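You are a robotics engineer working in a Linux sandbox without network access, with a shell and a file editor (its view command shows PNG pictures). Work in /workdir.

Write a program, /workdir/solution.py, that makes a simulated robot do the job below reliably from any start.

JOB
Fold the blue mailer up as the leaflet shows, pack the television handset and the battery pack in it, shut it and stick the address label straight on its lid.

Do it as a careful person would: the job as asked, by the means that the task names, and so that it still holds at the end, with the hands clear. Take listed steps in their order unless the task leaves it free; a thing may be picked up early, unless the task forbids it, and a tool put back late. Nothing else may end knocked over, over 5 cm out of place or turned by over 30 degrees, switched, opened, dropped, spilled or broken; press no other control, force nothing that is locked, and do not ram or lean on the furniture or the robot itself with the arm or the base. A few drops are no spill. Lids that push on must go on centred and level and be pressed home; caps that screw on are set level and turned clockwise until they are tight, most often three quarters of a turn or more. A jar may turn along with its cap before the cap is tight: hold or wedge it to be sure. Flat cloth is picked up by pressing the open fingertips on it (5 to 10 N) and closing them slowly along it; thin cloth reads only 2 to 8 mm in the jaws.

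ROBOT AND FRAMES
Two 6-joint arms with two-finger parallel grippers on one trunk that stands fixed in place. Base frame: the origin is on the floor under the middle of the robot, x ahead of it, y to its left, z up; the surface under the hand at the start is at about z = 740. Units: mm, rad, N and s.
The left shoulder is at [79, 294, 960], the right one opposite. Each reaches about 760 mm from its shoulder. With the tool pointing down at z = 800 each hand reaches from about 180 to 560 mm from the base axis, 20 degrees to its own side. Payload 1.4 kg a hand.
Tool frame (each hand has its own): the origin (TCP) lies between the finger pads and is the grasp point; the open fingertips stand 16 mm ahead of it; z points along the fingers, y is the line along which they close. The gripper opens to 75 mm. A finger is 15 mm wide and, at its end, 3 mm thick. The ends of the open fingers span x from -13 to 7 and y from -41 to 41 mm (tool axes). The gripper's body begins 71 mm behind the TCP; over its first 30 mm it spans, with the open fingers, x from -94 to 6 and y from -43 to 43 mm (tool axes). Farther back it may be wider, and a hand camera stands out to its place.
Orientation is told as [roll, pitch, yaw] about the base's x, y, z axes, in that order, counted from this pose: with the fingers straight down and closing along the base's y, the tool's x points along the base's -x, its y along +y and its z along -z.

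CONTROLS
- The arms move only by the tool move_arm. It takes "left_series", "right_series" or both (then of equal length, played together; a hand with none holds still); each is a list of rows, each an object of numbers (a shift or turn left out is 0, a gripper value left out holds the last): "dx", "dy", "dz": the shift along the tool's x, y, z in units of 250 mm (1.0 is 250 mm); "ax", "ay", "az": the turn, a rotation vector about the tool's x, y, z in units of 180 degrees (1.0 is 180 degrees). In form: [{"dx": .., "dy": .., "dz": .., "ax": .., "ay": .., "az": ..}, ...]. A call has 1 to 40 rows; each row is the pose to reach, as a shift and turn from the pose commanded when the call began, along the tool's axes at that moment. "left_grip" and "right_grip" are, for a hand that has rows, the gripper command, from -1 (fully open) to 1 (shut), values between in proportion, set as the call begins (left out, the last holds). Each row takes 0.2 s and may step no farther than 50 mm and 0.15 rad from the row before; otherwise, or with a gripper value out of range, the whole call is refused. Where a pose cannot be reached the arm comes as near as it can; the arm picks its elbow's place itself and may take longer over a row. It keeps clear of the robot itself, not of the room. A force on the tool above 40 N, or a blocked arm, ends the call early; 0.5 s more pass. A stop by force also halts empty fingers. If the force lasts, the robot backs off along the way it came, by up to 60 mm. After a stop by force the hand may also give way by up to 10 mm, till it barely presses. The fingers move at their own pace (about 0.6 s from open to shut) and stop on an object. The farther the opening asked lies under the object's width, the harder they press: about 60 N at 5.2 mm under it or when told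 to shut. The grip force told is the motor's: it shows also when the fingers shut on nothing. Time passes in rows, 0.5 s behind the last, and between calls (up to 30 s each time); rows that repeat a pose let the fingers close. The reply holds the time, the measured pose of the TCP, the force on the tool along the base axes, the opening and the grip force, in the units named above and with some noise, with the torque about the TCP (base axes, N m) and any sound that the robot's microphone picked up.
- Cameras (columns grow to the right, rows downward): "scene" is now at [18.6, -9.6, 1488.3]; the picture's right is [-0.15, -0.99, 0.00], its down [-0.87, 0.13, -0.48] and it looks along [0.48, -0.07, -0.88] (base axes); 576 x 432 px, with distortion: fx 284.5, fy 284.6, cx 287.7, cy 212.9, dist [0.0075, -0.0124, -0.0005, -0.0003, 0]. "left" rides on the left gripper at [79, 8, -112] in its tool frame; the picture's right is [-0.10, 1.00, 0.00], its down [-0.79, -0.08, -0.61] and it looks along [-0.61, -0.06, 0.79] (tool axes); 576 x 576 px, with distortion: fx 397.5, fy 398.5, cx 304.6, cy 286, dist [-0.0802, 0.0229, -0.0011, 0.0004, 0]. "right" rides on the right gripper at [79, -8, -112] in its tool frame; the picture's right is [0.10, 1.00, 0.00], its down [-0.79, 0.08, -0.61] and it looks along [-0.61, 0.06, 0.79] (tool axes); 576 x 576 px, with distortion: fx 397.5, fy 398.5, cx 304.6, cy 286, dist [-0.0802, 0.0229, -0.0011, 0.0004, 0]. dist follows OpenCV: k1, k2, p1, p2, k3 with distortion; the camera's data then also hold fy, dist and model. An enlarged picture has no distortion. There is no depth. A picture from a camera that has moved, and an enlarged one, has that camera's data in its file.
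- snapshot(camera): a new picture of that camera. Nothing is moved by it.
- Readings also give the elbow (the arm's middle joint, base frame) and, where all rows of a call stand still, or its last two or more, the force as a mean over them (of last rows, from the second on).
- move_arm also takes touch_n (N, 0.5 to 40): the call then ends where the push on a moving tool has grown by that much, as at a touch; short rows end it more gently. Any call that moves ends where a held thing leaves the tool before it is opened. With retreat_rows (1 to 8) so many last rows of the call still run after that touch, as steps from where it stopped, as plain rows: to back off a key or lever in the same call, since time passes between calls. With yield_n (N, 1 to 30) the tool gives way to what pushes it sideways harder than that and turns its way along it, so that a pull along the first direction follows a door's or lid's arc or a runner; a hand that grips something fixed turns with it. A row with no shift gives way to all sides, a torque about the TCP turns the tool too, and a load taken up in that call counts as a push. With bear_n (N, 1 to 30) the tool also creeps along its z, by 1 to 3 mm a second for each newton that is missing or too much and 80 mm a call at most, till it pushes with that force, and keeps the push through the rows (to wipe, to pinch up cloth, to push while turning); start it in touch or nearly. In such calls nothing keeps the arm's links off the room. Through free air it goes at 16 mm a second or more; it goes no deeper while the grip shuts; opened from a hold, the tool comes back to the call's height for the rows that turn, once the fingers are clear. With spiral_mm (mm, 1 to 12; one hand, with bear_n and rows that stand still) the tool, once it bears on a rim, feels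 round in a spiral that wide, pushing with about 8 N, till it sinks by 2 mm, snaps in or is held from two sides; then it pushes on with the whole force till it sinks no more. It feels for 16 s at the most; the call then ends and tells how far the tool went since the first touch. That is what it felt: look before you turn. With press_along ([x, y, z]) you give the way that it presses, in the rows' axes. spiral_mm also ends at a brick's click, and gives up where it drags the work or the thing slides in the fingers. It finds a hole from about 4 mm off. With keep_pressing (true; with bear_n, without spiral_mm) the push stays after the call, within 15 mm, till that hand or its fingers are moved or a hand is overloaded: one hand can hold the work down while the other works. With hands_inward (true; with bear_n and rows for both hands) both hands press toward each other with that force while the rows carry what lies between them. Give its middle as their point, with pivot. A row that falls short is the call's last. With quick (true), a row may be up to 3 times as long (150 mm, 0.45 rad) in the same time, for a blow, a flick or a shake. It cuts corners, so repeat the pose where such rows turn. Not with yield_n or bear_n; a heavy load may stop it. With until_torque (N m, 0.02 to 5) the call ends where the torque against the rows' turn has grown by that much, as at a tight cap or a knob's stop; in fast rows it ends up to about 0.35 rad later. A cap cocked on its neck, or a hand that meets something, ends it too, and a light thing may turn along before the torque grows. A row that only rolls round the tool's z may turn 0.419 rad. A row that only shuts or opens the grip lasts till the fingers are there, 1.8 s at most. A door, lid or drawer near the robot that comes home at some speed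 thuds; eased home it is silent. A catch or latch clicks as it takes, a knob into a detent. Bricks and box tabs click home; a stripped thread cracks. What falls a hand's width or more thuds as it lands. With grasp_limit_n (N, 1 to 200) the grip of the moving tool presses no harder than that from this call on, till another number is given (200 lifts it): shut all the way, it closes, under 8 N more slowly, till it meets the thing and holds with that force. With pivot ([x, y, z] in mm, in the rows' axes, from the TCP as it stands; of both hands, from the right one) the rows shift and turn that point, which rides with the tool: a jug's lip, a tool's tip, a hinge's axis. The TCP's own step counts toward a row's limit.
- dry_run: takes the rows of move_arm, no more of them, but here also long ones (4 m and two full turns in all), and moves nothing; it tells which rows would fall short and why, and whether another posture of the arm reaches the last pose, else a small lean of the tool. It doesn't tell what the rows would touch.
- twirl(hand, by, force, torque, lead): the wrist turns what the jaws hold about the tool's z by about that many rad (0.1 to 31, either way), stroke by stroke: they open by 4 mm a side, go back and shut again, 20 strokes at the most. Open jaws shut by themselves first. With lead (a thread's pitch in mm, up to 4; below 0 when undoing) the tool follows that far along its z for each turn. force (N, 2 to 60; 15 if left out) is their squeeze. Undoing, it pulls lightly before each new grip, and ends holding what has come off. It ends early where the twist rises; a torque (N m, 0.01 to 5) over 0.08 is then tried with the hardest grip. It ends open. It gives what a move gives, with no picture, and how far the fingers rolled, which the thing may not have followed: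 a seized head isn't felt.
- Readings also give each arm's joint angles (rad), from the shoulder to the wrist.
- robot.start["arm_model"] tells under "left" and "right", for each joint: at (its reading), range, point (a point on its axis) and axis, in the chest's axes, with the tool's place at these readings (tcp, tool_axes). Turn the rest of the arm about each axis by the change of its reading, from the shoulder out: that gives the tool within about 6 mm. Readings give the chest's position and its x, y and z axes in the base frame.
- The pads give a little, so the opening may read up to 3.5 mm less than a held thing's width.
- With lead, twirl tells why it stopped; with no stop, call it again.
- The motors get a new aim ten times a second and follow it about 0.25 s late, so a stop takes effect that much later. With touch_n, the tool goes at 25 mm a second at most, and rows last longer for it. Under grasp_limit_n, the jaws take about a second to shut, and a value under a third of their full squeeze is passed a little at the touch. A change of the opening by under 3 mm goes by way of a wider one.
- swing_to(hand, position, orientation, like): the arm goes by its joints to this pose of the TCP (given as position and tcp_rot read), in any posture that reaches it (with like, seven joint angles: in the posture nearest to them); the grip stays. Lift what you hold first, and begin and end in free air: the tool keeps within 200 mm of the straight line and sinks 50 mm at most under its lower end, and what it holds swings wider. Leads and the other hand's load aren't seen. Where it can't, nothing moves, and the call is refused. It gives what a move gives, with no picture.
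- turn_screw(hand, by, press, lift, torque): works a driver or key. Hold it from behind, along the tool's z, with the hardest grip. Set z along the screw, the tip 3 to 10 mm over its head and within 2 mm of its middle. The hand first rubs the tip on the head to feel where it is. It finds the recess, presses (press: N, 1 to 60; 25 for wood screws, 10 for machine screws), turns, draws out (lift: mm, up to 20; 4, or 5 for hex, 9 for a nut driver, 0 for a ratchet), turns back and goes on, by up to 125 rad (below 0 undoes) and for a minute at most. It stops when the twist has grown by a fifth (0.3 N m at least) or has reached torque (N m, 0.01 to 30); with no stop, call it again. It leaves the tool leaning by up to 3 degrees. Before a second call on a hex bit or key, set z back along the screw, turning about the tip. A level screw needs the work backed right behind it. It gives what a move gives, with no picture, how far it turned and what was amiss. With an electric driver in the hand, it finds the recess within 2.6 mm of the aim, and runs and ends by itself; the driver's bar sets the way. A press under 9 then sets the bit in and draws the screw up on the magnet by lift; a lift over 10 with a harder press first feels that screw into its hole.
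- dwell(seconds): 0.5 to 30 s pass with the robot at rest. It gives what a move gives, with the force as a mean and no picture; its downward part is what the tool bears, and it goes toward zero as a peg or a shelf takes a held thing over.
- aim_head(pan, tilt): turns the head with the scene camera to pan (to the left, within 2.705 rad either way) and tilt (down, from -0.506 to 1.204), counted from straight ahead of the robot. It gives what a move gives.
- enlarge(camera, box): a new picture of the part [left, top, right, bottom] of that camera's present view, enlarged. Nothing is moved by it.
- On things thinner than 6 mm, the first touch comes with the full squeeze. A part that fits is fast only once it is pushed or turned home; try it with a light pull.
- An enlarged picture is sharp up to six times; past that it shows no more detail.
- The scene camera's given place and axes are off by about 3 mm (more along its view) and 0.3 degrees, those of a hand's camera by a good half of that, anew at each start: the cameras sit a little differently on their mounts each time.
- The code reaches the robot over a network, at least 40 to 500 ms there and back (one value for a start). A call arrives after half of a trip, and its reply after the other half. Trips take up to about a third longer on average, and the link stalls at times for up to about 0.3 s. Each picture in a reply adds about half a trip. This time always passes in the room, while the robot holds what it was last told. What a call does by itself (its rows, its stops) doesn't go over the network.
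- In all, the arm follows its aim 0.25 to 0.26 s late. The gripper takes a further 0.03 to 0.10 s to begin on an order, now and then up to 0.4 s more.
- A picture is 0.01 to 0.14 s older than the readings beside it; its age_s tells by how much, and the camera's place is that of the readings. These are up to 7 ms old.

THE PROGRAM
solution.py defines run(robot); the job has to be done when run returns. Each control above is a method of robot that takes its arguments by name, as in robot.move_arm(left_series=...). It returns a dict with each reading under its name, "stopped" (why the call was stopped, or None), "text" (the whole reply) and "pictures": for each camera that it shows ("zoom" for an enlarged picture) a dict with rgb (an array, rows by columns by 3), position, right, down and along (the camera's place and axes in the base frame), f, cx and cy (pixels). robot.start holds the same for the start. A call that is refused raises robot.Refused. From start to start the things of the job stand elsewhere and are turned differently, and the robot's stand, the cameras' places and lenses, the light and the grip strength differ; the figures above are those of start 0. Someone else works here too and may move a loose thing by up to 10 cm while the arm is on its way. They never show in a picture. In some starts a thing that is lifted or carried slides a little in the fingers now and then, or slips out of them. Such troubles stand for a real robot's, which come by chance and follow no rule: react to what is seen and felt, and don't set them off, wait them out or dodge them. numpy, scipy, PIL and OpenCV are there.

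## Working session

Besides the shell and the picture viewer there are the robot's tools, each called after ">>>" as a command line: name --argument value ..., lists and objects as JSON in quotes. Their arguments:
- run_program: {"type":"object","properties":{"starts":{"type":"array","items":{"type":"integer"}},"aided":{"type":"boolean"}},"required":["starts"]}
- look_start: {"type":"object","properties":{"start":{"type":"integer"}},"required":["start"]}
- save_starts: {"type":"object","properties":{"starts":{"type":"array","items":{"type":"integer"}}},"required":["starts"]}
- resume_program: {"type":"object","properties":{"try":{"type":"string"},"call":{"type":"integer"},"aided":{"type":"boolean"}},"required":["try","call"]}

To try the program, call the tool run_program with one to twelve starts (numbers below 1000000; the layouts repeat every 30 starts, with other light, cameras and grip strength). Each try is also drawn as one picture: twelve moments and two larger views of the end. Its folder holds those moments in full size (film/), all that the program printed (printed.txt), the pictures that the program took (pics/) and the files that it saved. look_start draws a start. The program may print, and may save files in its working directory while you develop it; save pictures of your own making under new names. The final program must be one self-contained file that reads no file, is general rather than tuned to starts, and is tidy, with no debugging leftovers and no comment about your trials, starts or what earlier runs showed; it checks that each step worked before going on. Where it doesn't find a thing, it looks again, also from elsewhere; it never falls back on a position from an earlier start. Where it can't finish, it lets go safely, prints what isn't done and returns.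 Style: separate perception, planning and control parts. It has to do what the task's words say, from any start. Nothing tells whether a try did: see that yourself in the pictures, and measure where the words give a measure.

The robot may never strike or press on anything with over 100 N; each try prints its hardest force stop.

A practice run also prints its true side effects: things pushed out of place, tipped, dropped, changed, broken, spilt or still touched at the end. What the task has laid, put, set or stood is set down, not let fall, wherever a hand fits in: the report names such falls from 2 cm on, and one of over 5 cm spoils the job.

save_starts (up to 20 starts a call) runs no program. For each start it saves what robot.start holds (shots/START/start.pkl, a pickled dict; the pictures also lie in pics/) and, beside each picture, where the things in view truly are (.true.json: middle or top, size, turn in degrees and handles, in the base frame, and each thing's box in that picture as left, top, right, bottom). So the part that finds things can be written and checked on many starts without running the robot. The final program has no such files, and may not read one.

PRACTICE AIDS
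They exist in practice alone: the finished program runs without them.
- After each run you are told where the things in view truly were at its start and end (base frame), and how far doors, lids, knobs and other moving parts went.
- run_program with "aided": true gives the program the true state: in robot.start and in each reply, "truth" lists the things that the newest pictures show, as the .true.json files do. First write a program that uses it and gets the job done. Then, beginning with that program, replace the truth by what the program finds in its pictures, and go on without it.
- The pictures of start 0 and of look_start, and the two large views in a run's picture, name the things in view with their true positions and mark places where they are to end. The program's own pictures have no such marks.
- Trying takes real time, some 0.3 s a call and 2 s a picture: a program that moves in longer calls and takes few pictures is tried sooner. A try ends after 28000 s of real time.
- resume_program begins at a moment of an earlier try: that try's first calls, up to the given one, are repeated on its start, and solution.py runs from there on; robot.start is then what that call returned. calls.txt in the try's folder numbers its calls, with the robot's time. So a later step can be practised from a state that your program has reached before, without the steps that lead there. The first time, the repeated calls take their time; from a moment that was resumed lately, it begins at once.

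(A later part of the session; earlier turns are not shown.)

View /workdir/pics/s.png

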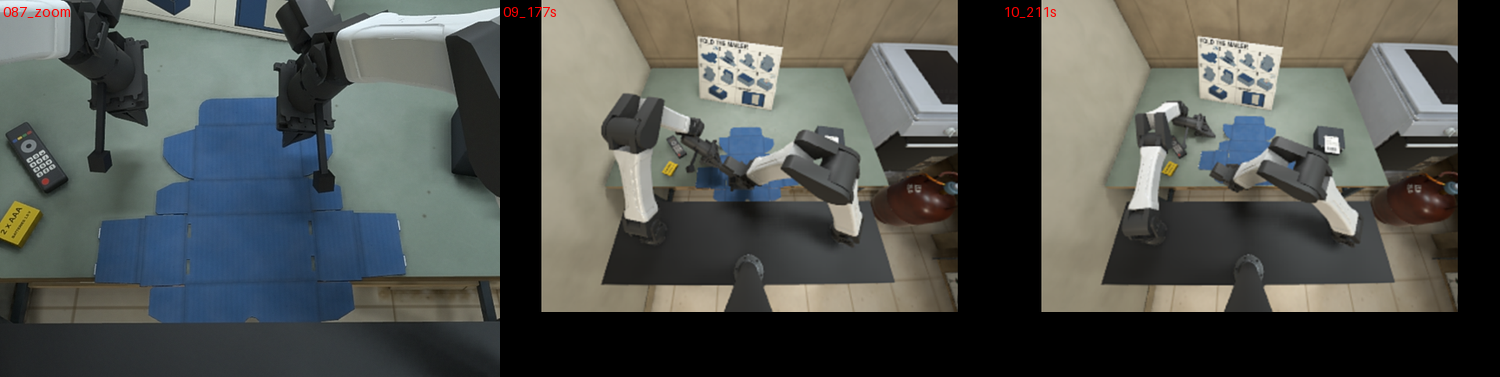

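```bash
cd /workdir && ls && wc -l src/*.py dev/*.py && cat src/a_geometry.py src/c_planning.py
```

```text
dev
pics
runs
shots
solution.py
src
start0
   198 src/a_geometry.py
   263 src/b_perception.py
   137 src/b_things.py
   188 src/c_planning.py
   210 src/d_control.py
    95 src/e_job.py
    85 src/f_walls.py
    12 dev/a1.py
    39 dev/a2.py
    29 dev/a3.py
    20 dev/a4.py
    13 dev/a5.py
     9 dev/aided.py
    25 dev/blank.py
     8 dev/build.py
    37 dev/clear.py
    92 dev/ctl.py
    84 dev/dev.py
    19 dev/e1.py
    44 dev/e10.py
    32 dev/e11.py
    23 dev/e12.py
    17 dev/e2.py
    20 dev/e3.py
    26 dev/e4.py
    27 dev/e5.py
    25 dev/e6.py
    24 dev/e7.py
    22 dev/e8.py
    23 dev/e9.py
    22 dev/h.py
    25 dev/kin.py
    88 dev/lib.py
    11 dev/r1.py
    20 dev/r2.py
    12 dev/r3.py
    15 dev/sheet.py
   166 dev/sim.py
    19 dev/util.py
  2224 total
"""Fold the blue mailer, pack the handset and the battery pack, shut it and label it.

Lengths are in mm, forces in N and angles in degrees unless a name says otherwise.
The mailer's frame has u along its long side (to the right when the lid points away
from the robot), v toward the lid and w up from the table.
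"""
from collections import namedtuple
from copy import copy
from dataclasses import dataclass, field, replace

import cv2
import numpy as np
from scipy import ndimage, sparse
from scipy.optimize import least_squares
from scipy.sparse.csgraph import dijkstra
from scipy.spatial.transform import Rotation


class Setback(Exception):
    """A step did not work; it may be tried again."""


# ======================================================================================
# Geometry: frames, the mailer's panels and the arms
# ======================================================================================

TABLE = 740.0
CARD = 2.2
LEFT, RIGHT = -1, 1
SIDES = (RIGHT, LEFT)
HAND_NAME = {LEFT: "left", RIGHT: "right"}
U, V, UP = np.eye(3)
TOOL_DOWN = np.diag([-1.0, 1.0, -1.0])


def vec(*values):
    return np.array(values, float)


def unit(v):
    return v / np.linalg.norm(v, axis=-1, keepdims=True)


def rotation(rotvec):
    """Rotation matrix of a rotation vector in rad."""
    angle = np.sqrt(np.dot(rotvec, rotvec))
    if angle < 1e-12:
        return np.eye(3)
    x, y, z = np.asarray(rotvec) / angle
    cross = np.array([[0, -z, y], [z, 0, -x], [-y, x, 0]])
    return np.eye(3) + np.sin(angle) * cross + (1 - np.cos(angle)) * cross @ cross


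def rotvec(matrix):
    return Rotation.from_matrix(matrix).as_rotvec()


def turn(axis, degrees):
    return rotation(np.radians(degrees) * axis)


def cos(degrees):
    return np.cos(np.radians(degrees))


def sin(degrees):
    return np.sin(np.radians(degrees))


def wrap(degrees, period=360.0):
    return (degrees + period / 2) % period - period / 2


@dataclass
class Place:
    """Where a thing lies on the table."""
    x: float
    y: float
    yaw: float

    @property
    def axes(self):
        return turn(UP, self.yaw)

    @property
    def origin(self):
        return vec(self.x, self.y, TABLE)

    def world(self, points):
        return np.asarray(points, float) @ self.axes.T + self.origin

    def local(self, points):
        return (points - self.origin) @ self.axes

    def distance(self, other):
        return np.hypot(self.x - other.x, self.y - other.y)


Panel = namedtuple("Panel", "parent hinge axis outline")


def _panels():
    """The blank's panels, parents first, with their outlines as it lies flat."""
    panels = {}

    def add(name, parent, hinge, axis, outline):
        flat = np.array([(u, v, CARD / 2) for u, v in outline], float)
        if np.cross(flat, np.roll(flat, -1, 0))[:, 2].sum() < 0:
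            flat = flat[::-1]
        panels[name] = Panel(parent, vec(*hinge, CARD / 2), axis, flat)

    def across(half):
        return half + [(-u, v) for u, v in half[::-1]]

    def along(side, half):
        return [(side * u, v) for u, v in half + [(u, -v) for u, v in half[::-1]]]

    add("base", None, (0, 0), U, across([(98.3, -54), (98.3, 54)]))
    add("front", "base", (0, -54), -U, across([(95, -54), (95, -114.5), (10.3, -114.5)]))
    add("back", "base", (0, 54), U, across([(95, 54), (95, 115.2)]))
    add("lid", "back", (0, 115.2), U, across([(87, 115.2), (87, 220)]))
    corner = [(62 + 20 * cos(a), 253.3 + 20 * sin(a)) for a in (0, 30, 60, 90)]
    add("flap", "lid", (0, 220), U, across([(82, 220)] + corner))
    ear = [(95, 56.8), (141.5, 56.8), (144.2, 59.5), (144.2, 97), (119.5, 110.5), (95, 112.3)]
    wing = [(87, 117.3), (97, 119.5), (107, 124.5), (117, 133), (126, 143.5), (133, 153.5),
            (138.5, 163), (138.5, 194), (87, 211.5)]
    for s in SIDES:
        add(("front ear", s), "front", (95 * s, 0), -s * V, [(s * u, -v) for u, v in ear])
        add(("back ear", s), "back", (95 * s, 0), -s * V, [(s * u, v) for u, v in ear])
        add(("wing", s), "lid", (87 * s, 0), -s * V, [(s * u, v) for u, v in wing])
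        add(("outer", s), "base", (98.3 * s, 0), -s * V, along(s, [(98.3, 55), (159.3, 55)]))
        add(("top", s), ("outer", s), (159.3 * s, 0), -s * V, along(s, [(159.3, 52), (166, 51.6)]))
        add(("inner", s), ("top", s), (166 * s, 0), -s * V, along(s, [(166, 51.6), (224.5, 48.3)]))
    return panels


PANELS = _panels()


def panel_frames(angles):
    """For each panel the rotation and shift that take its flat points to the folded ones."""
    frames = {"base": (np.eye(3), np.zeros(3))}
    for name, panel in PANELS.items():
        if panel.parent is not None:
            axes, shift = frames[panel.parent]
            fold = turn(panel.axis, angles.get(name, 0.0))
            frames[name] = axes @ fold, shift + axes @ (panel.hinge - fold @ panel.hinge)
    return frames


def folded(angles, name, point):
    """Where a point (u, v, w) of the flat blank, on the given panel, is after folding."""
    axes, shift = panel_frames(angles)[name]
    return axes @ np.asarray(point, float) + shift


class Arm:
    """Kinematics of one arm's six moving joints (rad), from the robot's own model."""
    MOVING = [0, 1, 3, 4, 5, 6]

    def __init__(self, model, chest):
        self.home = np.array(model["at"])[self.MOVING]
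        self.low, self.high = np.array(model["range"])[self.MOVING].T
        self.points = np.array(model["point"])[self.MOVING] + chest
        self.axes = unit(np.array(model["axis"])[self.MOVING])
        self.tcp = np.array(model["tcp"]) + chest
        self.tool = Rotation.from_matrix(np.array(model["tool_axes"]).T).as_matrix()

    def chain(self, q):
        """The TCP, the tool's axes, and a point on each joint's axis with that axis."""
        total, shift, points, axes = np.eye(3), np.zeros(3), [], []
        for point, axis, angle in zip(self.points, self.axes, q - self.home):
            points.append(total @ point + shift)
            axes.append(total @ axis)
            step = rotation(axis * angle)
            shift = shift + total @ (point - step @ point)
            total = total @ step
        return total @ self.tcp + shift, total @ self.tool, np.array(points), np.array(axes)

    def pose(self, q):
        return self.chain(q)[:2]

    def jacobian(self, q, at):
        tcp, tool, points, axes = self.chain(q)
        return np.vstack([np.cross(axes, tcp + tool @ at - points).T, axes.T])

    def solve(self, tcp, tool, q):
        """The joint angles near q that reach a pose, and what is left of the error."""
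        weights = vec(1, 1, 1, 200, 200, 200)
        for _ in range(40):
            now, now_tool, points, axes = self.chain(q)
            error = np.r_[tcp - now, rotvec(tool @ now_tool.T)] * weights
            if np.abs(error).max() < 0.03:
                break
            jacobian = np.vstack([np.cross(axes, now - points).T, axes.T]) * weights[:, None]
            step = np.linalg.solve(jacobian.T @ jacobian + 25 * np.eye(6), jacobian.T @ error)
            q = np.clip(q + step * min(1, 0.5 / np.abs(step).max()), self.low, self.high)
        return q, np.abs(error).max()


# ======================================================================================
# Planning: where the fingers go to fold, pack and label
# ======================================================================================

TIP = vec(1, 0, 16)         # the end of the shut fingers in the tool's frame
OPEN = 75.0
CREASE = 2.3                # spring of a crease: N mm per rad and mm of its length
CREASE_STOP = 140.0         # the farthest a crease bends


@dataclass
class Way:
    """A pose of the tool, told by where its point `at` is, and the push it exerts there."""
    point: np.ndarray
    axes: np.ndarray
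    force: np.ndarray = field(default_factory=lambda: np.zeros(3))
    at: np.ndarray = field(default_factory=TIP.copy)
    rows: int = 1

    @property
    def tcp(self):
        return self.point - self.axes @ self.at

    def moved(self, shift=0.0, force=(0, 0, 0), rows=1):
        return Way(self.point + shift, self.axes, vec(*force), self.at, rows)

    def toward(self, other, share):
        point = self.tcp + self.axes @ other.at
        return Way(point + (other.point - point) * share,
                   self.axes @ rotation(rotvec(self.axes.T @ other.axes) * share),
                   self.force + (other.force - self.force) * share, other.at)


def tool(camera, lean=0.0, toward=None):
    """Tool axes with the camera on the given side and the fingers leaning `toward`."""
    camera = unit(camera)
    axes = np.column_stack([camera, np.cross(-UP, camera), -UP])
    return turn(unit(np.cross(-UP, camera if toward is None else toward)), lean) @ axes


def leading(axes, direction):
    """The point of the shut fingers' end that is foremost in a direction."""
    x, y, _ = direction @ axes
    return TIP + vec(7 * np.tanh(6 * x), 3 * np.tanh(6 * y), 0)


def crease_length(name):
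    panel = PANELS[name]
    on_hinge = np.abs((panel.outline - panel.hinge) @ np.cross(panel.axis, UP)) < 0.5
    return np.ptp(panel.outline[on_hinge] @ panel.axis)


def crease_moment(name, angle, rest):
    """What a crease pushes back with (N mm); beyond 12 degrees it partly yields."""
    rest = max(rest, 0.55 * (angle - 12))
    return CREASE * crease_length(name) * np.radians(max(angle - rest, 0))


@dataclass
class Mailer:
    place: Place
    angles: dict

    def way(self, point, axes, force=(0, 0, 0), at=TIP, rows=1):
        """A way given in the mailer's frame."""
        frame = self.place.axes
        return Way(self.place.world(point), frame @ axes, frame @ vec(*force), vec(*at), rows)

    def spot(self, name, point, **_):
        return folded(self.angles, name, point)

    def push(self, name, point, angle, axes, extra=0.0, clear=0.0, rows=1):
        """The fingers on the outside of a panel (`clear` mm off it), folding it to an angle."""
        panel = PANELS[name]
        frame, shift = panel_frames({**self.angles, name: angle})[name]
        flat = vec(*point, -clear)
        lever = abs((flat - panel.hinge) @ np.cross(panel.axis, UP))
        force = 0.0 if clear else crease_moment(name, angle, self.angles[name]) / lever + extra
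        normal = frame @ UP
        return self.way(frame @ flat + shift, axes, normal * force, leading(axes, normal), rows)


def heading(degrees):
    return vec(cos(degrees), sin(degrees), 0)


def between(first, last, step=14.0):
    """Even steps after the first value, up to the last."""
    return np.linspace(first, last, int(np.ceil(abs(last - first) / step)) + 1)[1:]


def pressing_down(way):
    """The same push with more of it downward, so that the card does not slide away."""
    return way.moved(force=way.force - UP * 5)


def from_left(lean, roll):
    """Fingers leaning to the right, rolled so that their straight edge turns upward."""
    return turn(U, -roll) @ tool(-V, lean, U)


def behind_back_wall(mailer, angle, clear=0.0):
    """The left fingers behind the back wall's upper crease, with the hand out of the wing's way."""
    lean, roll = (np.interp(angle, (20, 45, 60, 90, 120, 140), values) for values in (
        (68, 69, 66, 55, 42, 32), (0, 5, 11, 15, 15, 12)))
    return mailer.push("back", (-88, 54 + np.interp(angle, (20, 90), (76, 64))), angle,
                       from_left(lean, roll), clear=clear)


def under_wing(mailer, angle, load=1.0):
    """The left fingers beneath the left wing, carrying the lid and the back wall."""
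    way = mailer.push("back", (-110, 167), angle, from_left(58 + angle / 14, -5))
    normal = mailer.place.axes @ turn(U, angle) @ UP
    return way.moved(normal * min(angle, 9 + angle / 4) * load, way.force * load)


def route(start, goal, hindrance, low, cell):
    """Places through which the flat blank slides to a goal over the least hindrance."""
    radius, yaws = int(310 / cell), goal.yaw + np.arange(0, 360, 10.0)
    padded = np.pad(hindrance.astype(np.float32), radius)
    x, y = (low[i] + cell * np.arange(hindrance.shape[i]) for i in range(2))
    rows, columns = (x > 245) & (x < 485), (y > -205) & (y < 155)
    toll = 1 + np.array([cv2.matchTemplate(padded, cv2.dilate(
        blank_mask(yaw, cell, radius), np.ones((3, 3))).astype(np.float32), cv2.TM_CCORR
    )[rows][:, columns] for yaw in yaws]).clip(0)
    nodes = np.stack(np.meshgrid(yaws, x[rows], y[columns], indexing="ij"), -1).reshape(-1, 3)
    index = np.arange(toll.size).reshape(toll.shape)
    graph = sparse.csr_matrix((toll.size, toll.size))
    for step in list(np.ndindex(3, 3, 3))[:13]:
        step = np.array(step) - 1
        a, b = (grid[:, 1:-1, 1:-1].ravel() for grid in (index, np.roll(index, step, (0, 1, 2))))
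        cost = np.linalg.norm(step * (2.5, 1, 1)) * (toll.ravel()[a] + toll.ravel()[b])
        graph += sparse.csr_matrix((cost, (a, b)), graph.shape)
    inner = index[:, 1:-1, 1:-1].ravel()
    first, last = (inner[(np.abs(wrap(nodes[inner, 0] - p.yaw))
                          + np.abs(nodes[inner, 1:] - (p.x, p.y)).sum(1)).argmin()]
                   for p in (start, goal))
    toward, path = dijkstra(graph, False, last, True)[1], [first]
    while path[-1] != last:
        path.append(toward[path[-1]])
    places = [start] + [Place(*nodes[i, [1, 2, 0]]) for i in path[2:-1:2]] + [goal]
    turns = np.unwrap([place.yaw for place in places], period=360)
    return [replace(place, yaw=yaw) for place, yaw in zip(places, turns)]


def dragging(side, spot):
    """The axes of a hand that presses on a spot: it leans away from the other and from afar."""
    far = np.interp(spot[0], (270, 450), (-0.3, 1))
    return tool(-side * V, 16 + 8 * max(far, 0), unit(side * V + far * U))


def drag_points(path):
    """Two points of the blank that stay side by side and within reach along a path."""
    middle = Place(max(p.x for p in path), path[0].y, (path[0].yaw + path[-1].yaw) / 2)
    nearer = np.clip(middle.x - 420, 0, 35)
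    inside = cv2.erode(blank_mask(0, 1.0, 300), np.ones((27, 27)))
    points = {}
    for side in SIDES:
        trials = [middle.axes.T @ vec(-nearer, -y * side, CARD) for y in range(135, 60, -5)]
        points[side] = next((p for p in trials if inside[int(p[0]) + 300, int(p[1]) + 300]),
                            trials[-1])
    return points


def viewing(point, target):
    """A way at a point from which the hand's camera has the target in view."""
    away = (point - target) * (1, 1, 0) - vec(90, 0, 0)
    pitch = np.degrees(np.arctan2(np.linalg.norm(away), point[2] - target[2] + 128))
    return Way(point, tool(away, np.clip(pitch - 38, 0, 25), -unit(away)))


def first_stations(place):
    """Pairs of poses from which both hands see the blank, wherever it lies."""
    return [{side: viewing(vec(x, -y * side, TABLE + height), place.world(V * 60))
             for side in SIDES} for x, y, height in ((390, 230, 130), (300, 130, 120), (250, 240, 190))]


def working_stations(mailer):
    """Pairs of poses like those of the folding, from which the hands see the blank."""
    def poses(side):
        out = side * U
        return [mailer.way((150 * side, 0, 110), tool(out - 0.2 * V, 10, -out)),
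                mailer.way((130 * side, -20, 120), tool(-0.8 * out - 0.6 * V, 35)),
                mailer.way((100 * side, -60, 110), tool(-V, 40, -out)),
                mailer.way((110 * side, -90, 120), tool(0.5 * out - V, 20, V - 0.5 * out))]
    return [dict(zip(SIDES, pair)) for pair in zip(*map(poses, SIDES))]
```

```bash
cd /workdir && cat src/d_control.py src/e_job.py src/f_walls.py
```

```text
# ======================================================================================
# Control: the two hands
# ======================================================================================

STIFFNESS = vec(80, 80, 80, 10, 10, 10) * 1000      # of the joints, N mm / rad
FRICTION = vec(350, 1050, 950, 70, 70, 70)          # of the joints, N mm

TRUNK = vec(153, 851)                               # front and top of the trunk's plate
HULL = np.array([(87, 0, -122, 32), (0, 0, 0, 26), (0, 0, -40, 45), (-44, 0, -110, 50),
                 (-44, 0, -166, 50)] + [(x, y, -80, 29) for x in (-81, -5) for y in (-50, 50)])

Row = namedtuple("Row", "tcp axes goal drift way")


def apart(a, b):
    """Distance and angle (rad) between two poses."""
    return np.linalg.norm(a.tcp - b.tcp), np.linalg.norm(rotvec(a.axes.T @ b.axes))


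def trunk_gap(tcp, axes):
    """The room between the trunk and balls that enclose the hand."""
    out = (tcp + HULL[:, :3] @ axes.T)[:, ::2] - TRUNK
    return (np.linalg.norm(out.clip(0), axis=1) + out.max(1).clip(None, 0) - HULL[:, 3]).min()


class Hand:
    """One arm: what it reads, how far off that reading is, and what it was last told."""

    def __init__(self, side, start):
        self.side, self.name = side, HAND_NAME[side]
        self.arm = Arm(start["arm_model"][self.name], vec(*start["chest position"]))
        self.offset = np.zeros(6)
        self.sag = np.zeros(6)
        self.astray = False
        self.read(start)
        self.resync()

    def read(self, reply):
        self.read_tcp = vec(*reply[self.name + "_position"])
        self.read_axes = (Rotation.from_euler("xyz", reply[self.name + "_tcp_rot"]).as_matrix()
                          @ TOOL_DOWN)
        joints = vec(*reply[self.name + "_joint angles"])[Arm.MOVING]
        self.joints = self.arm.solve(self.read_tcp, self.read_axes, joints)[0]
        self.force = vec(*reply[self.name + "_wrist_force"])
        self.gap = reply[self.name + "_finger_gap"]

    def pose(self):
        return self.arm.pose(self.joints + self.offset)

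    def point(self, at=TIP):
        tcp, axes = self.pose()
        return tcp + axes @ at

    @property
    def way(self):
        return self.told.way

    def resync(self):
        """After a stop the arm's aim is where it stands."""
        way = Way(self.point(), self.pose()[1])
        self.told = Row(self.read_tcp, self.read_axes, self.joints, np.zeros(6), way)

    def recalibrate(self, offset):
        self.offset = offset
        tcp, axes = self.arm.pose(self.told.goal + offset)
        self.told = self.told._replace(way=Way(tcp + axes @ TIP, axes))

    def learn_sag(self):
        self.sag = np.clip(self.sag + 0.6 * (self.told.goal - self.joints), -0.03, 0.03)

    def plan(self, ways):
        """Commands that make the soft joints follow the ways and push as they say."""
        goal, drift, rows = self.told.goal, self.told.drift, []
        low, high = self.arm.low + 0.02, self.arm.high - 0.02
        for way in ways:
            true, error = self.arm.solve(way.tcp, way.axes, goal + self.offset)
            if error > 6:
                raise Setback(f"the {self.name} hand does not reach {way.point.round()}")
            drift = np.clip(drift + (true - self.offset - goal) / 0.004, -1, 1)
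            goal = true - self.offset
            torque = self.arm.jacobian(true, way.at)[:3].T @ way.force + FRICTION * drift
            command = goal + self.sag + torque / STIFFNESS
            if error > 1 or (command < low).any() or (command > high).any():  # DEV
                log("LIMIT", self.name, way.point, round(error, 1), np.degrees(command))  # DEV
            rows.append(Row(*self.arm.pose(np.clip(command, low, high)), goal, drift, way))
            if trunk_gap(*rows[-1][:2]) < 0: log("TRUNK", self.name, way.point, round(trunk_gap(*rows[-1][:2])))  # DEV
        return rows

    def series(self, rows):
        tcp, axes = self.told.tcp, self.told.axes
        steps = [np.r_[axes.T @ (row.tcp - tcp) / 250, rotvec(axes.T @ row.axes) / np.pi]
                 for row in rows]
        return [dict(zip(("dx", "dy", "dz", "ax", "ay", "az"), step.tolist())) for step in steps]


class Body:
    """Moves both hands along ways given in the base frame."""

    def __init__(self, robot):
        self.robot = robot
        self.hands = {side: Hand(side, robot.start) for side in SIDES}
        self.sounds = ""

    def call(self, name, **arguments):
        reply = getattr(self.robot, name)(**arguments)
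        if "left_position" in reply:
            for hand in self.hands.values():
                hand.read(reply)
            self.sounds += reply["text"]
        trace(self, name, reply)  # DEV
        return reply

    def wait(self, seconds):
        self.call("dwell", seconds=seconds)

    def go(self, ways, gaps=None, step=30.0, free=False, **options):
        """Play the ways of one or both hands together; `free` says that they end in free air."""
        gaps = gaps or {}
        ways = {**{side: [self.hands[side].way] for side in gaps}, **ways}
        rows = self._rows(self._interpolated(ways, step))
        grips = {HAND_NAME[side] + "_grip": 1 - 2 * gap / OPEN for side, gap in gaps.items()}
        for first in range(0, len(next(iter(rows.values()))), 40):
            part = {side: rows[side][first:first + 40] for side in rows}
            series = {HAND_NAME[s] + "_series": self.hands[s].series(part[s]) for s in part}
            reply = self.call("move_arm", **series, **grips, **options)
            for side in part:
                self.hands[side].told = part[side][-1]
            if reply["stopped"]:
                for hand in self.hands.values():
                    hand.resync()
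                raise Setback(f"the move was stopped: {reply['stopped']}")
            for side in part:
                if f"{HAND_NAME[side]} hand out of reach" in reply["text"]:
                    self.hands[side].astray = True
        if free:
            for side in rows:
                self.settle(self.hands[side])

    def settle(self, hand):
        """In free air: restore the arm's aim if a row fell short, else learn how it sags."""
        if hand.astray:
            angles = Rotation.from_matrix(hand.told.axes @ TOOL_DOWN).as_euler("xyz")
            try:
                self.call("swing_to", hand=hand.name, position=hand.told.tcp.tolist(),
                          orientation=angles.tolist(), like=np.insert(hand.joints, 2, 0).tolist())
            except self.robot.Refused as refusal:
                raise Setback(f"the {hand.name} hand does not reach its place") from refusal
            hand.astray = False
        else:
            hand.learn_sag()

    def _interpolated(self, ways, step):
        legs = max(map(len, ways.values()))
        tracks = {side: [self.hands[side].way] + track + track[-1:] * (legs - len(track))
                  for side, track in ways.items()}
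        fine = {side: [] for side in ways}
        for leg in range(legs):
            pairs = {side: track[leg:leg + 2] for side, track in tracks.items()}
            count = 1
            for a, b in pairs.values():
                shift, angle = apart(a, b)
                count = max(count, b.rows if b is not a else 1, shift / step, angle / 0.12,
                            np.linalg.norm(a.force - b.force) / 5)
            count = int(np.ceil(count))
            for side, (a, b) in pairs.items():
                fine[side] += [a.toward(b, (i + 1) / count) for i in range(count)]
        return fine

    def _rows(self, ways):
        plans = {side: self.hands[side].plan(track) for side, track in ways.items()}
        rows = {side: [self.hands[side].told] for side in plans}
        for targets in zip(*plans.values()):
            strides = [apart(rows[side][-1], row) for side, row in zip(plans, targets)]
            count = int(np.ceil(max(max(shift / 48, angle / 0.145, 1) for shift, angle in strides)))
            for side, row in zip(plans, targets):
                last = rows[side][-1]
                twist = rotvec(last.axes.T @ row.axes)
                rows[side] += [row._replace(tcp=last.tcp + (row.tcp - last.tcp) * share,
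                                            axes=last.axes @ rotation(twist * share))
                               for share in np.arange(1, count + 1) / count]
        return {side: track[1:] + track[-1:] for side, track in rows.items()}


class Eyes:
    """Takes pictures, with the cameras' poses corrected."""

    def __init__(self, body):
        self.body = body
        pictures = body.robot.start["pictures"]
        self.calibration = Calibration(body.hands, pictures)
        self.overview = Picture(pictures["scene"])

    def scene(self, points=None):
        """The head's view, enlarged to the given points."""
        if points is None:
            data = self.body.call("snapshot", camera="scene")["pictures"]["scene"]
            self.overview = Picture(data)
        else:
            pixels, size = self.overview.project(points), self.overview.size
            low = np.clip(pixels.min(0) - 10, 0, size - 40)
            high = np.clip(pixels.max(0) + 10, low + 40, size)
            box = np.r_[low, high].round().astype(int).tolist()
            data = self.body.call("enlarge", camera="scene", box=box)["pictures"]["zoom"]
        return self.calibration.picture(Calibration.SCENE, data)

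    def hand(self, side):
        name = HAND_NAME[side]
        return self.calibration.picture(side, self.body.call("snapshot", camera=name)["pictures"][name])


# ======================================================================================
# The job
# ======================================================================================

class Job:
    def __init__(self, robot):
        self.body = Body(robot)
        self.hands = self.body.hands
        self.go = self.body.go
        self.eyes = Eyes(self.body)
        self.mailer = None

    # ---- moves that all steps share ----

    @staticmethod
    def parking(side):
        return Way(vec(250, -330 * side, 985), TOOL_DOWN)

    def park(self, sides=SIDES, gaps=None):
        self.go({side: [self.parking(side)] for side in sides}, gaps, step=45, free=True)

    def overhead(self, side, way, height=110.0):
        """A way above another one, drawn in toward the shoulder to stay within reach."""
        rise = max(TABLE + height - way.point[2], 0)
        inward = unit((self.parking(side).point - way.point) * (1, 1, 0))
        return way.moved(UP * rise + inward * max(rise - 60, 0) * 0.6)

    def reach(self, ways, gaps=None):
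        """Bring hands from above to ways that lie in free air."""
        tracks = {side: [self.overhead(side, way), self.overhead(side, way, 75), way]
                  for side, way in ways.items()}
        self.go(tracks, gaps, step=45, free=True)

    def bear(self, ways, force):
        """Set the fingers down softly from just above their ways and press."""
        self.go({side: [way.moved(UP * 3, rows=2), way.moved(force=-UP * 2, rows=4),
                        way.moved(force=-UP * 5, rows=2), way.moved(force=-UP * force)]
                 for side, way in ways.items()})

    def lift_off(self, sides, height=50.0):
        """Take the load off the fingers where they stand, and raise them."""
        tracks = {}
        for side in sides:
            way = self.hands[side].way
            way = replace(way, point=self.hands[side].point(way.at))
            tracks[side] = [way.moved(force=UP * way.force[2] / 2), way.moved(UP * 4, rows=2),
                            way.moved(UP * height)]
        self.go(tracks)

    def pry(self, side, name, edge, axes, push, heights):
        """Lift a panel that lies on the table by pressing on its edge, so that it stays ajar."""
        mailer, panel = self.mailer, PANELS[name]
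        inward = np.cross(UP, panel.axis) * -1
        at = leading(axes, inward)
        start = vec(*edge, 0)
        self.bear({side: mailer.way(start - inward * 7, axes, at=at)}, 5)
        self.go({side: [mailer.way(start, axes, inward * push - UP * 4, at, rows=4)]})
        lever = abs((start - panel.hinge) @ inward)
        arc = [start + UP * h + inward * (lever - np.sqrt(lever ** 2 - h ** 2)) for h in heights]
        self.go({side: [mailer.way(p, axes, inward * push, at) for p in arc]
                 + [mailer.way(arc[-1] - inward * 6 - UP * 6, axes, at=at),
                    mailer.way(start - inward * 12 + UP * heights[-1] / 2, axes, at=at)]})

    # ---- finding the blank and calibrating the hands ----

    def find_blank(self):
        """The flat blank's place and the picture that shows it."""
        coarse = match_blank(self.eyes.scene())
        if coarse is None:
            raise Setback("the flat blank is not in view")
        picture = self.eyes.scene(coarse.world(RIM_POINTS))
        place = fit_blank(picture, coarse)
        if place is None:
            raise Setback("the blank's outline does not fit")
        self.mailer = Mailer(place, dict.fromkeys(PANELS, 0.0))
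        DEV["place"] = place  # DEV
        return picture

    def calibrate(self, stations):
        pictures, place = [], self.mailer.place
        for ways in stations:
            self.go({side: [way] for side, way in ways.items()}, step=45, free=True)
            pictures += [(side, self.eyes.hand(side)) for side in ways]
        self.park()
        pictures.append((Calibration.SCENE, self.eyes.scene(place.world(RIM_POINTS))))
        after = fit_blank(pictures[-1][1], place)
        if after is None or after.distance(place) > 3 or abs(after.yaw - place.yaw) > 1:
            raise Setback("the blank was moved during the calibration")
        calibration = self.eyes.calibration
        counts = calibration.learn(after, pictures)
        self.mailer.place = Place(*calibration.places[-1])
        if min(counts[side] for side in SIDES) < 2:
            raise Setback("a hand's camera did not see enough of the blank")

    # ---- sliding the blank ----

    def slide(self, path, points):
        """Press both hands on the card and take it through the places of a path."""
        tracks = {}
        for side, point in points.items():
            spots = [place.world(point) for place in path]
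            drags = [6 * step / max(np.linalg.norm(step), 8) for step in np.diff(spots, axis=0)]
            tracks[side] = [Way(spot, dragging(side, spot), drag - 10 * UP)
                            for spot, drag in zip(spots, [np.zeros(3)] + drags)]
        self.reach({side: track[0].moved(UP * 14) for side, track in tracks.items()},
                   dict.fromkeys(SIDES, 0))
        self.bear({side: track[0] for side, track in tracks.items()}, 10)
        self.go({side: track[1:] for side, track in tracks.items()}, step=18)
        for _ in range(2):
            lags = {side: (track[-1].point - self.hands[side].point()) * (1, 1, 0)
                    for side, track in tracks.items()}
            if max(map(np.linalg.norm, lags.values())) < 5:
                break
            self.go({side: [self.hands[side].way.moved(0.8 * lag, self.hands[side].way.force, 2)]
                     for side, lag in lags.items()})
        self.lift_off(SIDES)

    def square_up(self, goal, hindrance):
        """Slide and turn the flat blank to the place where it is folded."""
        for _ in range(8):
            place = self.mailer.place
            if place.distance(goal) < 12 and abs(wrap(place.yaw - goal.yaw)) < 4:
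                return
            path = route(place, goal, *hindrance)
            beyond = [abs(p.yaw - place.yaw) > 52 for p in path] + [True]
            path = path[:beyond.index(True)]
            self.slide(path, drag_points(path))
            self.park()
            self.find_blank()
        raise Setback("the blank does not follow the hands")

    # ---- the back wall ----

    def open_wing(self):
        mailer = self.mailer
        holder = mailer.way((50, 150, CARD), tool(-V, 22, unit(V - U)))
        axes = turn(V, -12) @ tool(-V, 18, V)
        self.reach({RIGHT: holder.moved(UP * 14), LEFT: mailer.way((-146, 174, 14), axes)},
                   dict.fromkeys(SIDES, 0))
        self.bear({RIGHT: holder}, 15)
        self.pry(LEFT, ("wing", LEFT), (-138.5, 174), axes, 6, (6, 14, 23, 32, 38))
        self.lift_off(SIDES)

    def lift_by_wing(self):
        mailer = self.mailer
        holder = mailer.way((0, -25, CARD), tool(U, 20, heading(135)))
        axes = from_left(58, -5)
        low = leading(axes, -UP)
        self.reach({RIGHT: holder.moved(UP * 14), LEFT: mailer.way((-152, 168, 12), axes, at=low)})
        self.bear({RIGHT: holder}, 20)
        self.go({LEFT: [mailer.way((-148, 168, 0), axes, -UP, low, rows=3),
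                        mailer.way((-112, 168, 0), axes, U, low)]}, step=9)
        self.go({LEFT: [under_wing(mailer, angle) for angle in (15, 35, 58)]}, step=20)
        self.body.wait(4)
        self.go({LEFT: [under_wing(mailer, angle, 0) for angle in (40, 16)]
                 + [mailer.way((-165, 160, 30), axes)]}, step=20)
        self.lift_off(SIDES)

    def fold_back_wall(self, holder, held_to, angle):
        """Push the back wall over; beyond `held_to` the push itself holds the base down."""
        mailer = self.mailer
        rest = mailer.angles["back"]
        start = behind_back_wall(mailer, rest, clear=min(9, 0.3 * rest))
        outside = start.moved(mailer.place.axes @ vec(-75, 0, 6))
        self.reach({RIGHT: holder.moved(UP * 14), LEFT: outside})
        self.bear({RIGHT: holder}, 22)
        self.go({LEFT: [start]}, step=12)
        self.go({LEFT: [behind_back_wall(mailer, a) for a in between(rest, held_to)]}, step=12)
        if angle > held_to:
            self.go({LEFT: [pressing_down(self.hands[LEFT].way)]})
            out = -holder.axes @ UP
            self.go({RIGHT: [holder.moved(out * 8), holder.moved(out * 25 + mailer.place.axes @ U * 60),
                             holder.moved(out * 30 + mailer.place.axes @ U * 250)]})
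            self.go({LEFT: [pressing_down(behind_back_wall(mailer, a))
                            for a in between(held_to, angle)]}, step=8)
            self.body.wait(12)
        back = [behind_back_wall(mailer, a, clear=2) for a in between(angle, 0.5 * angle)]
        self.go({LEFT: back + [back[-1].moved(mailer.place.axes @ vec(-80, 0, 15))]}, step=15)
```

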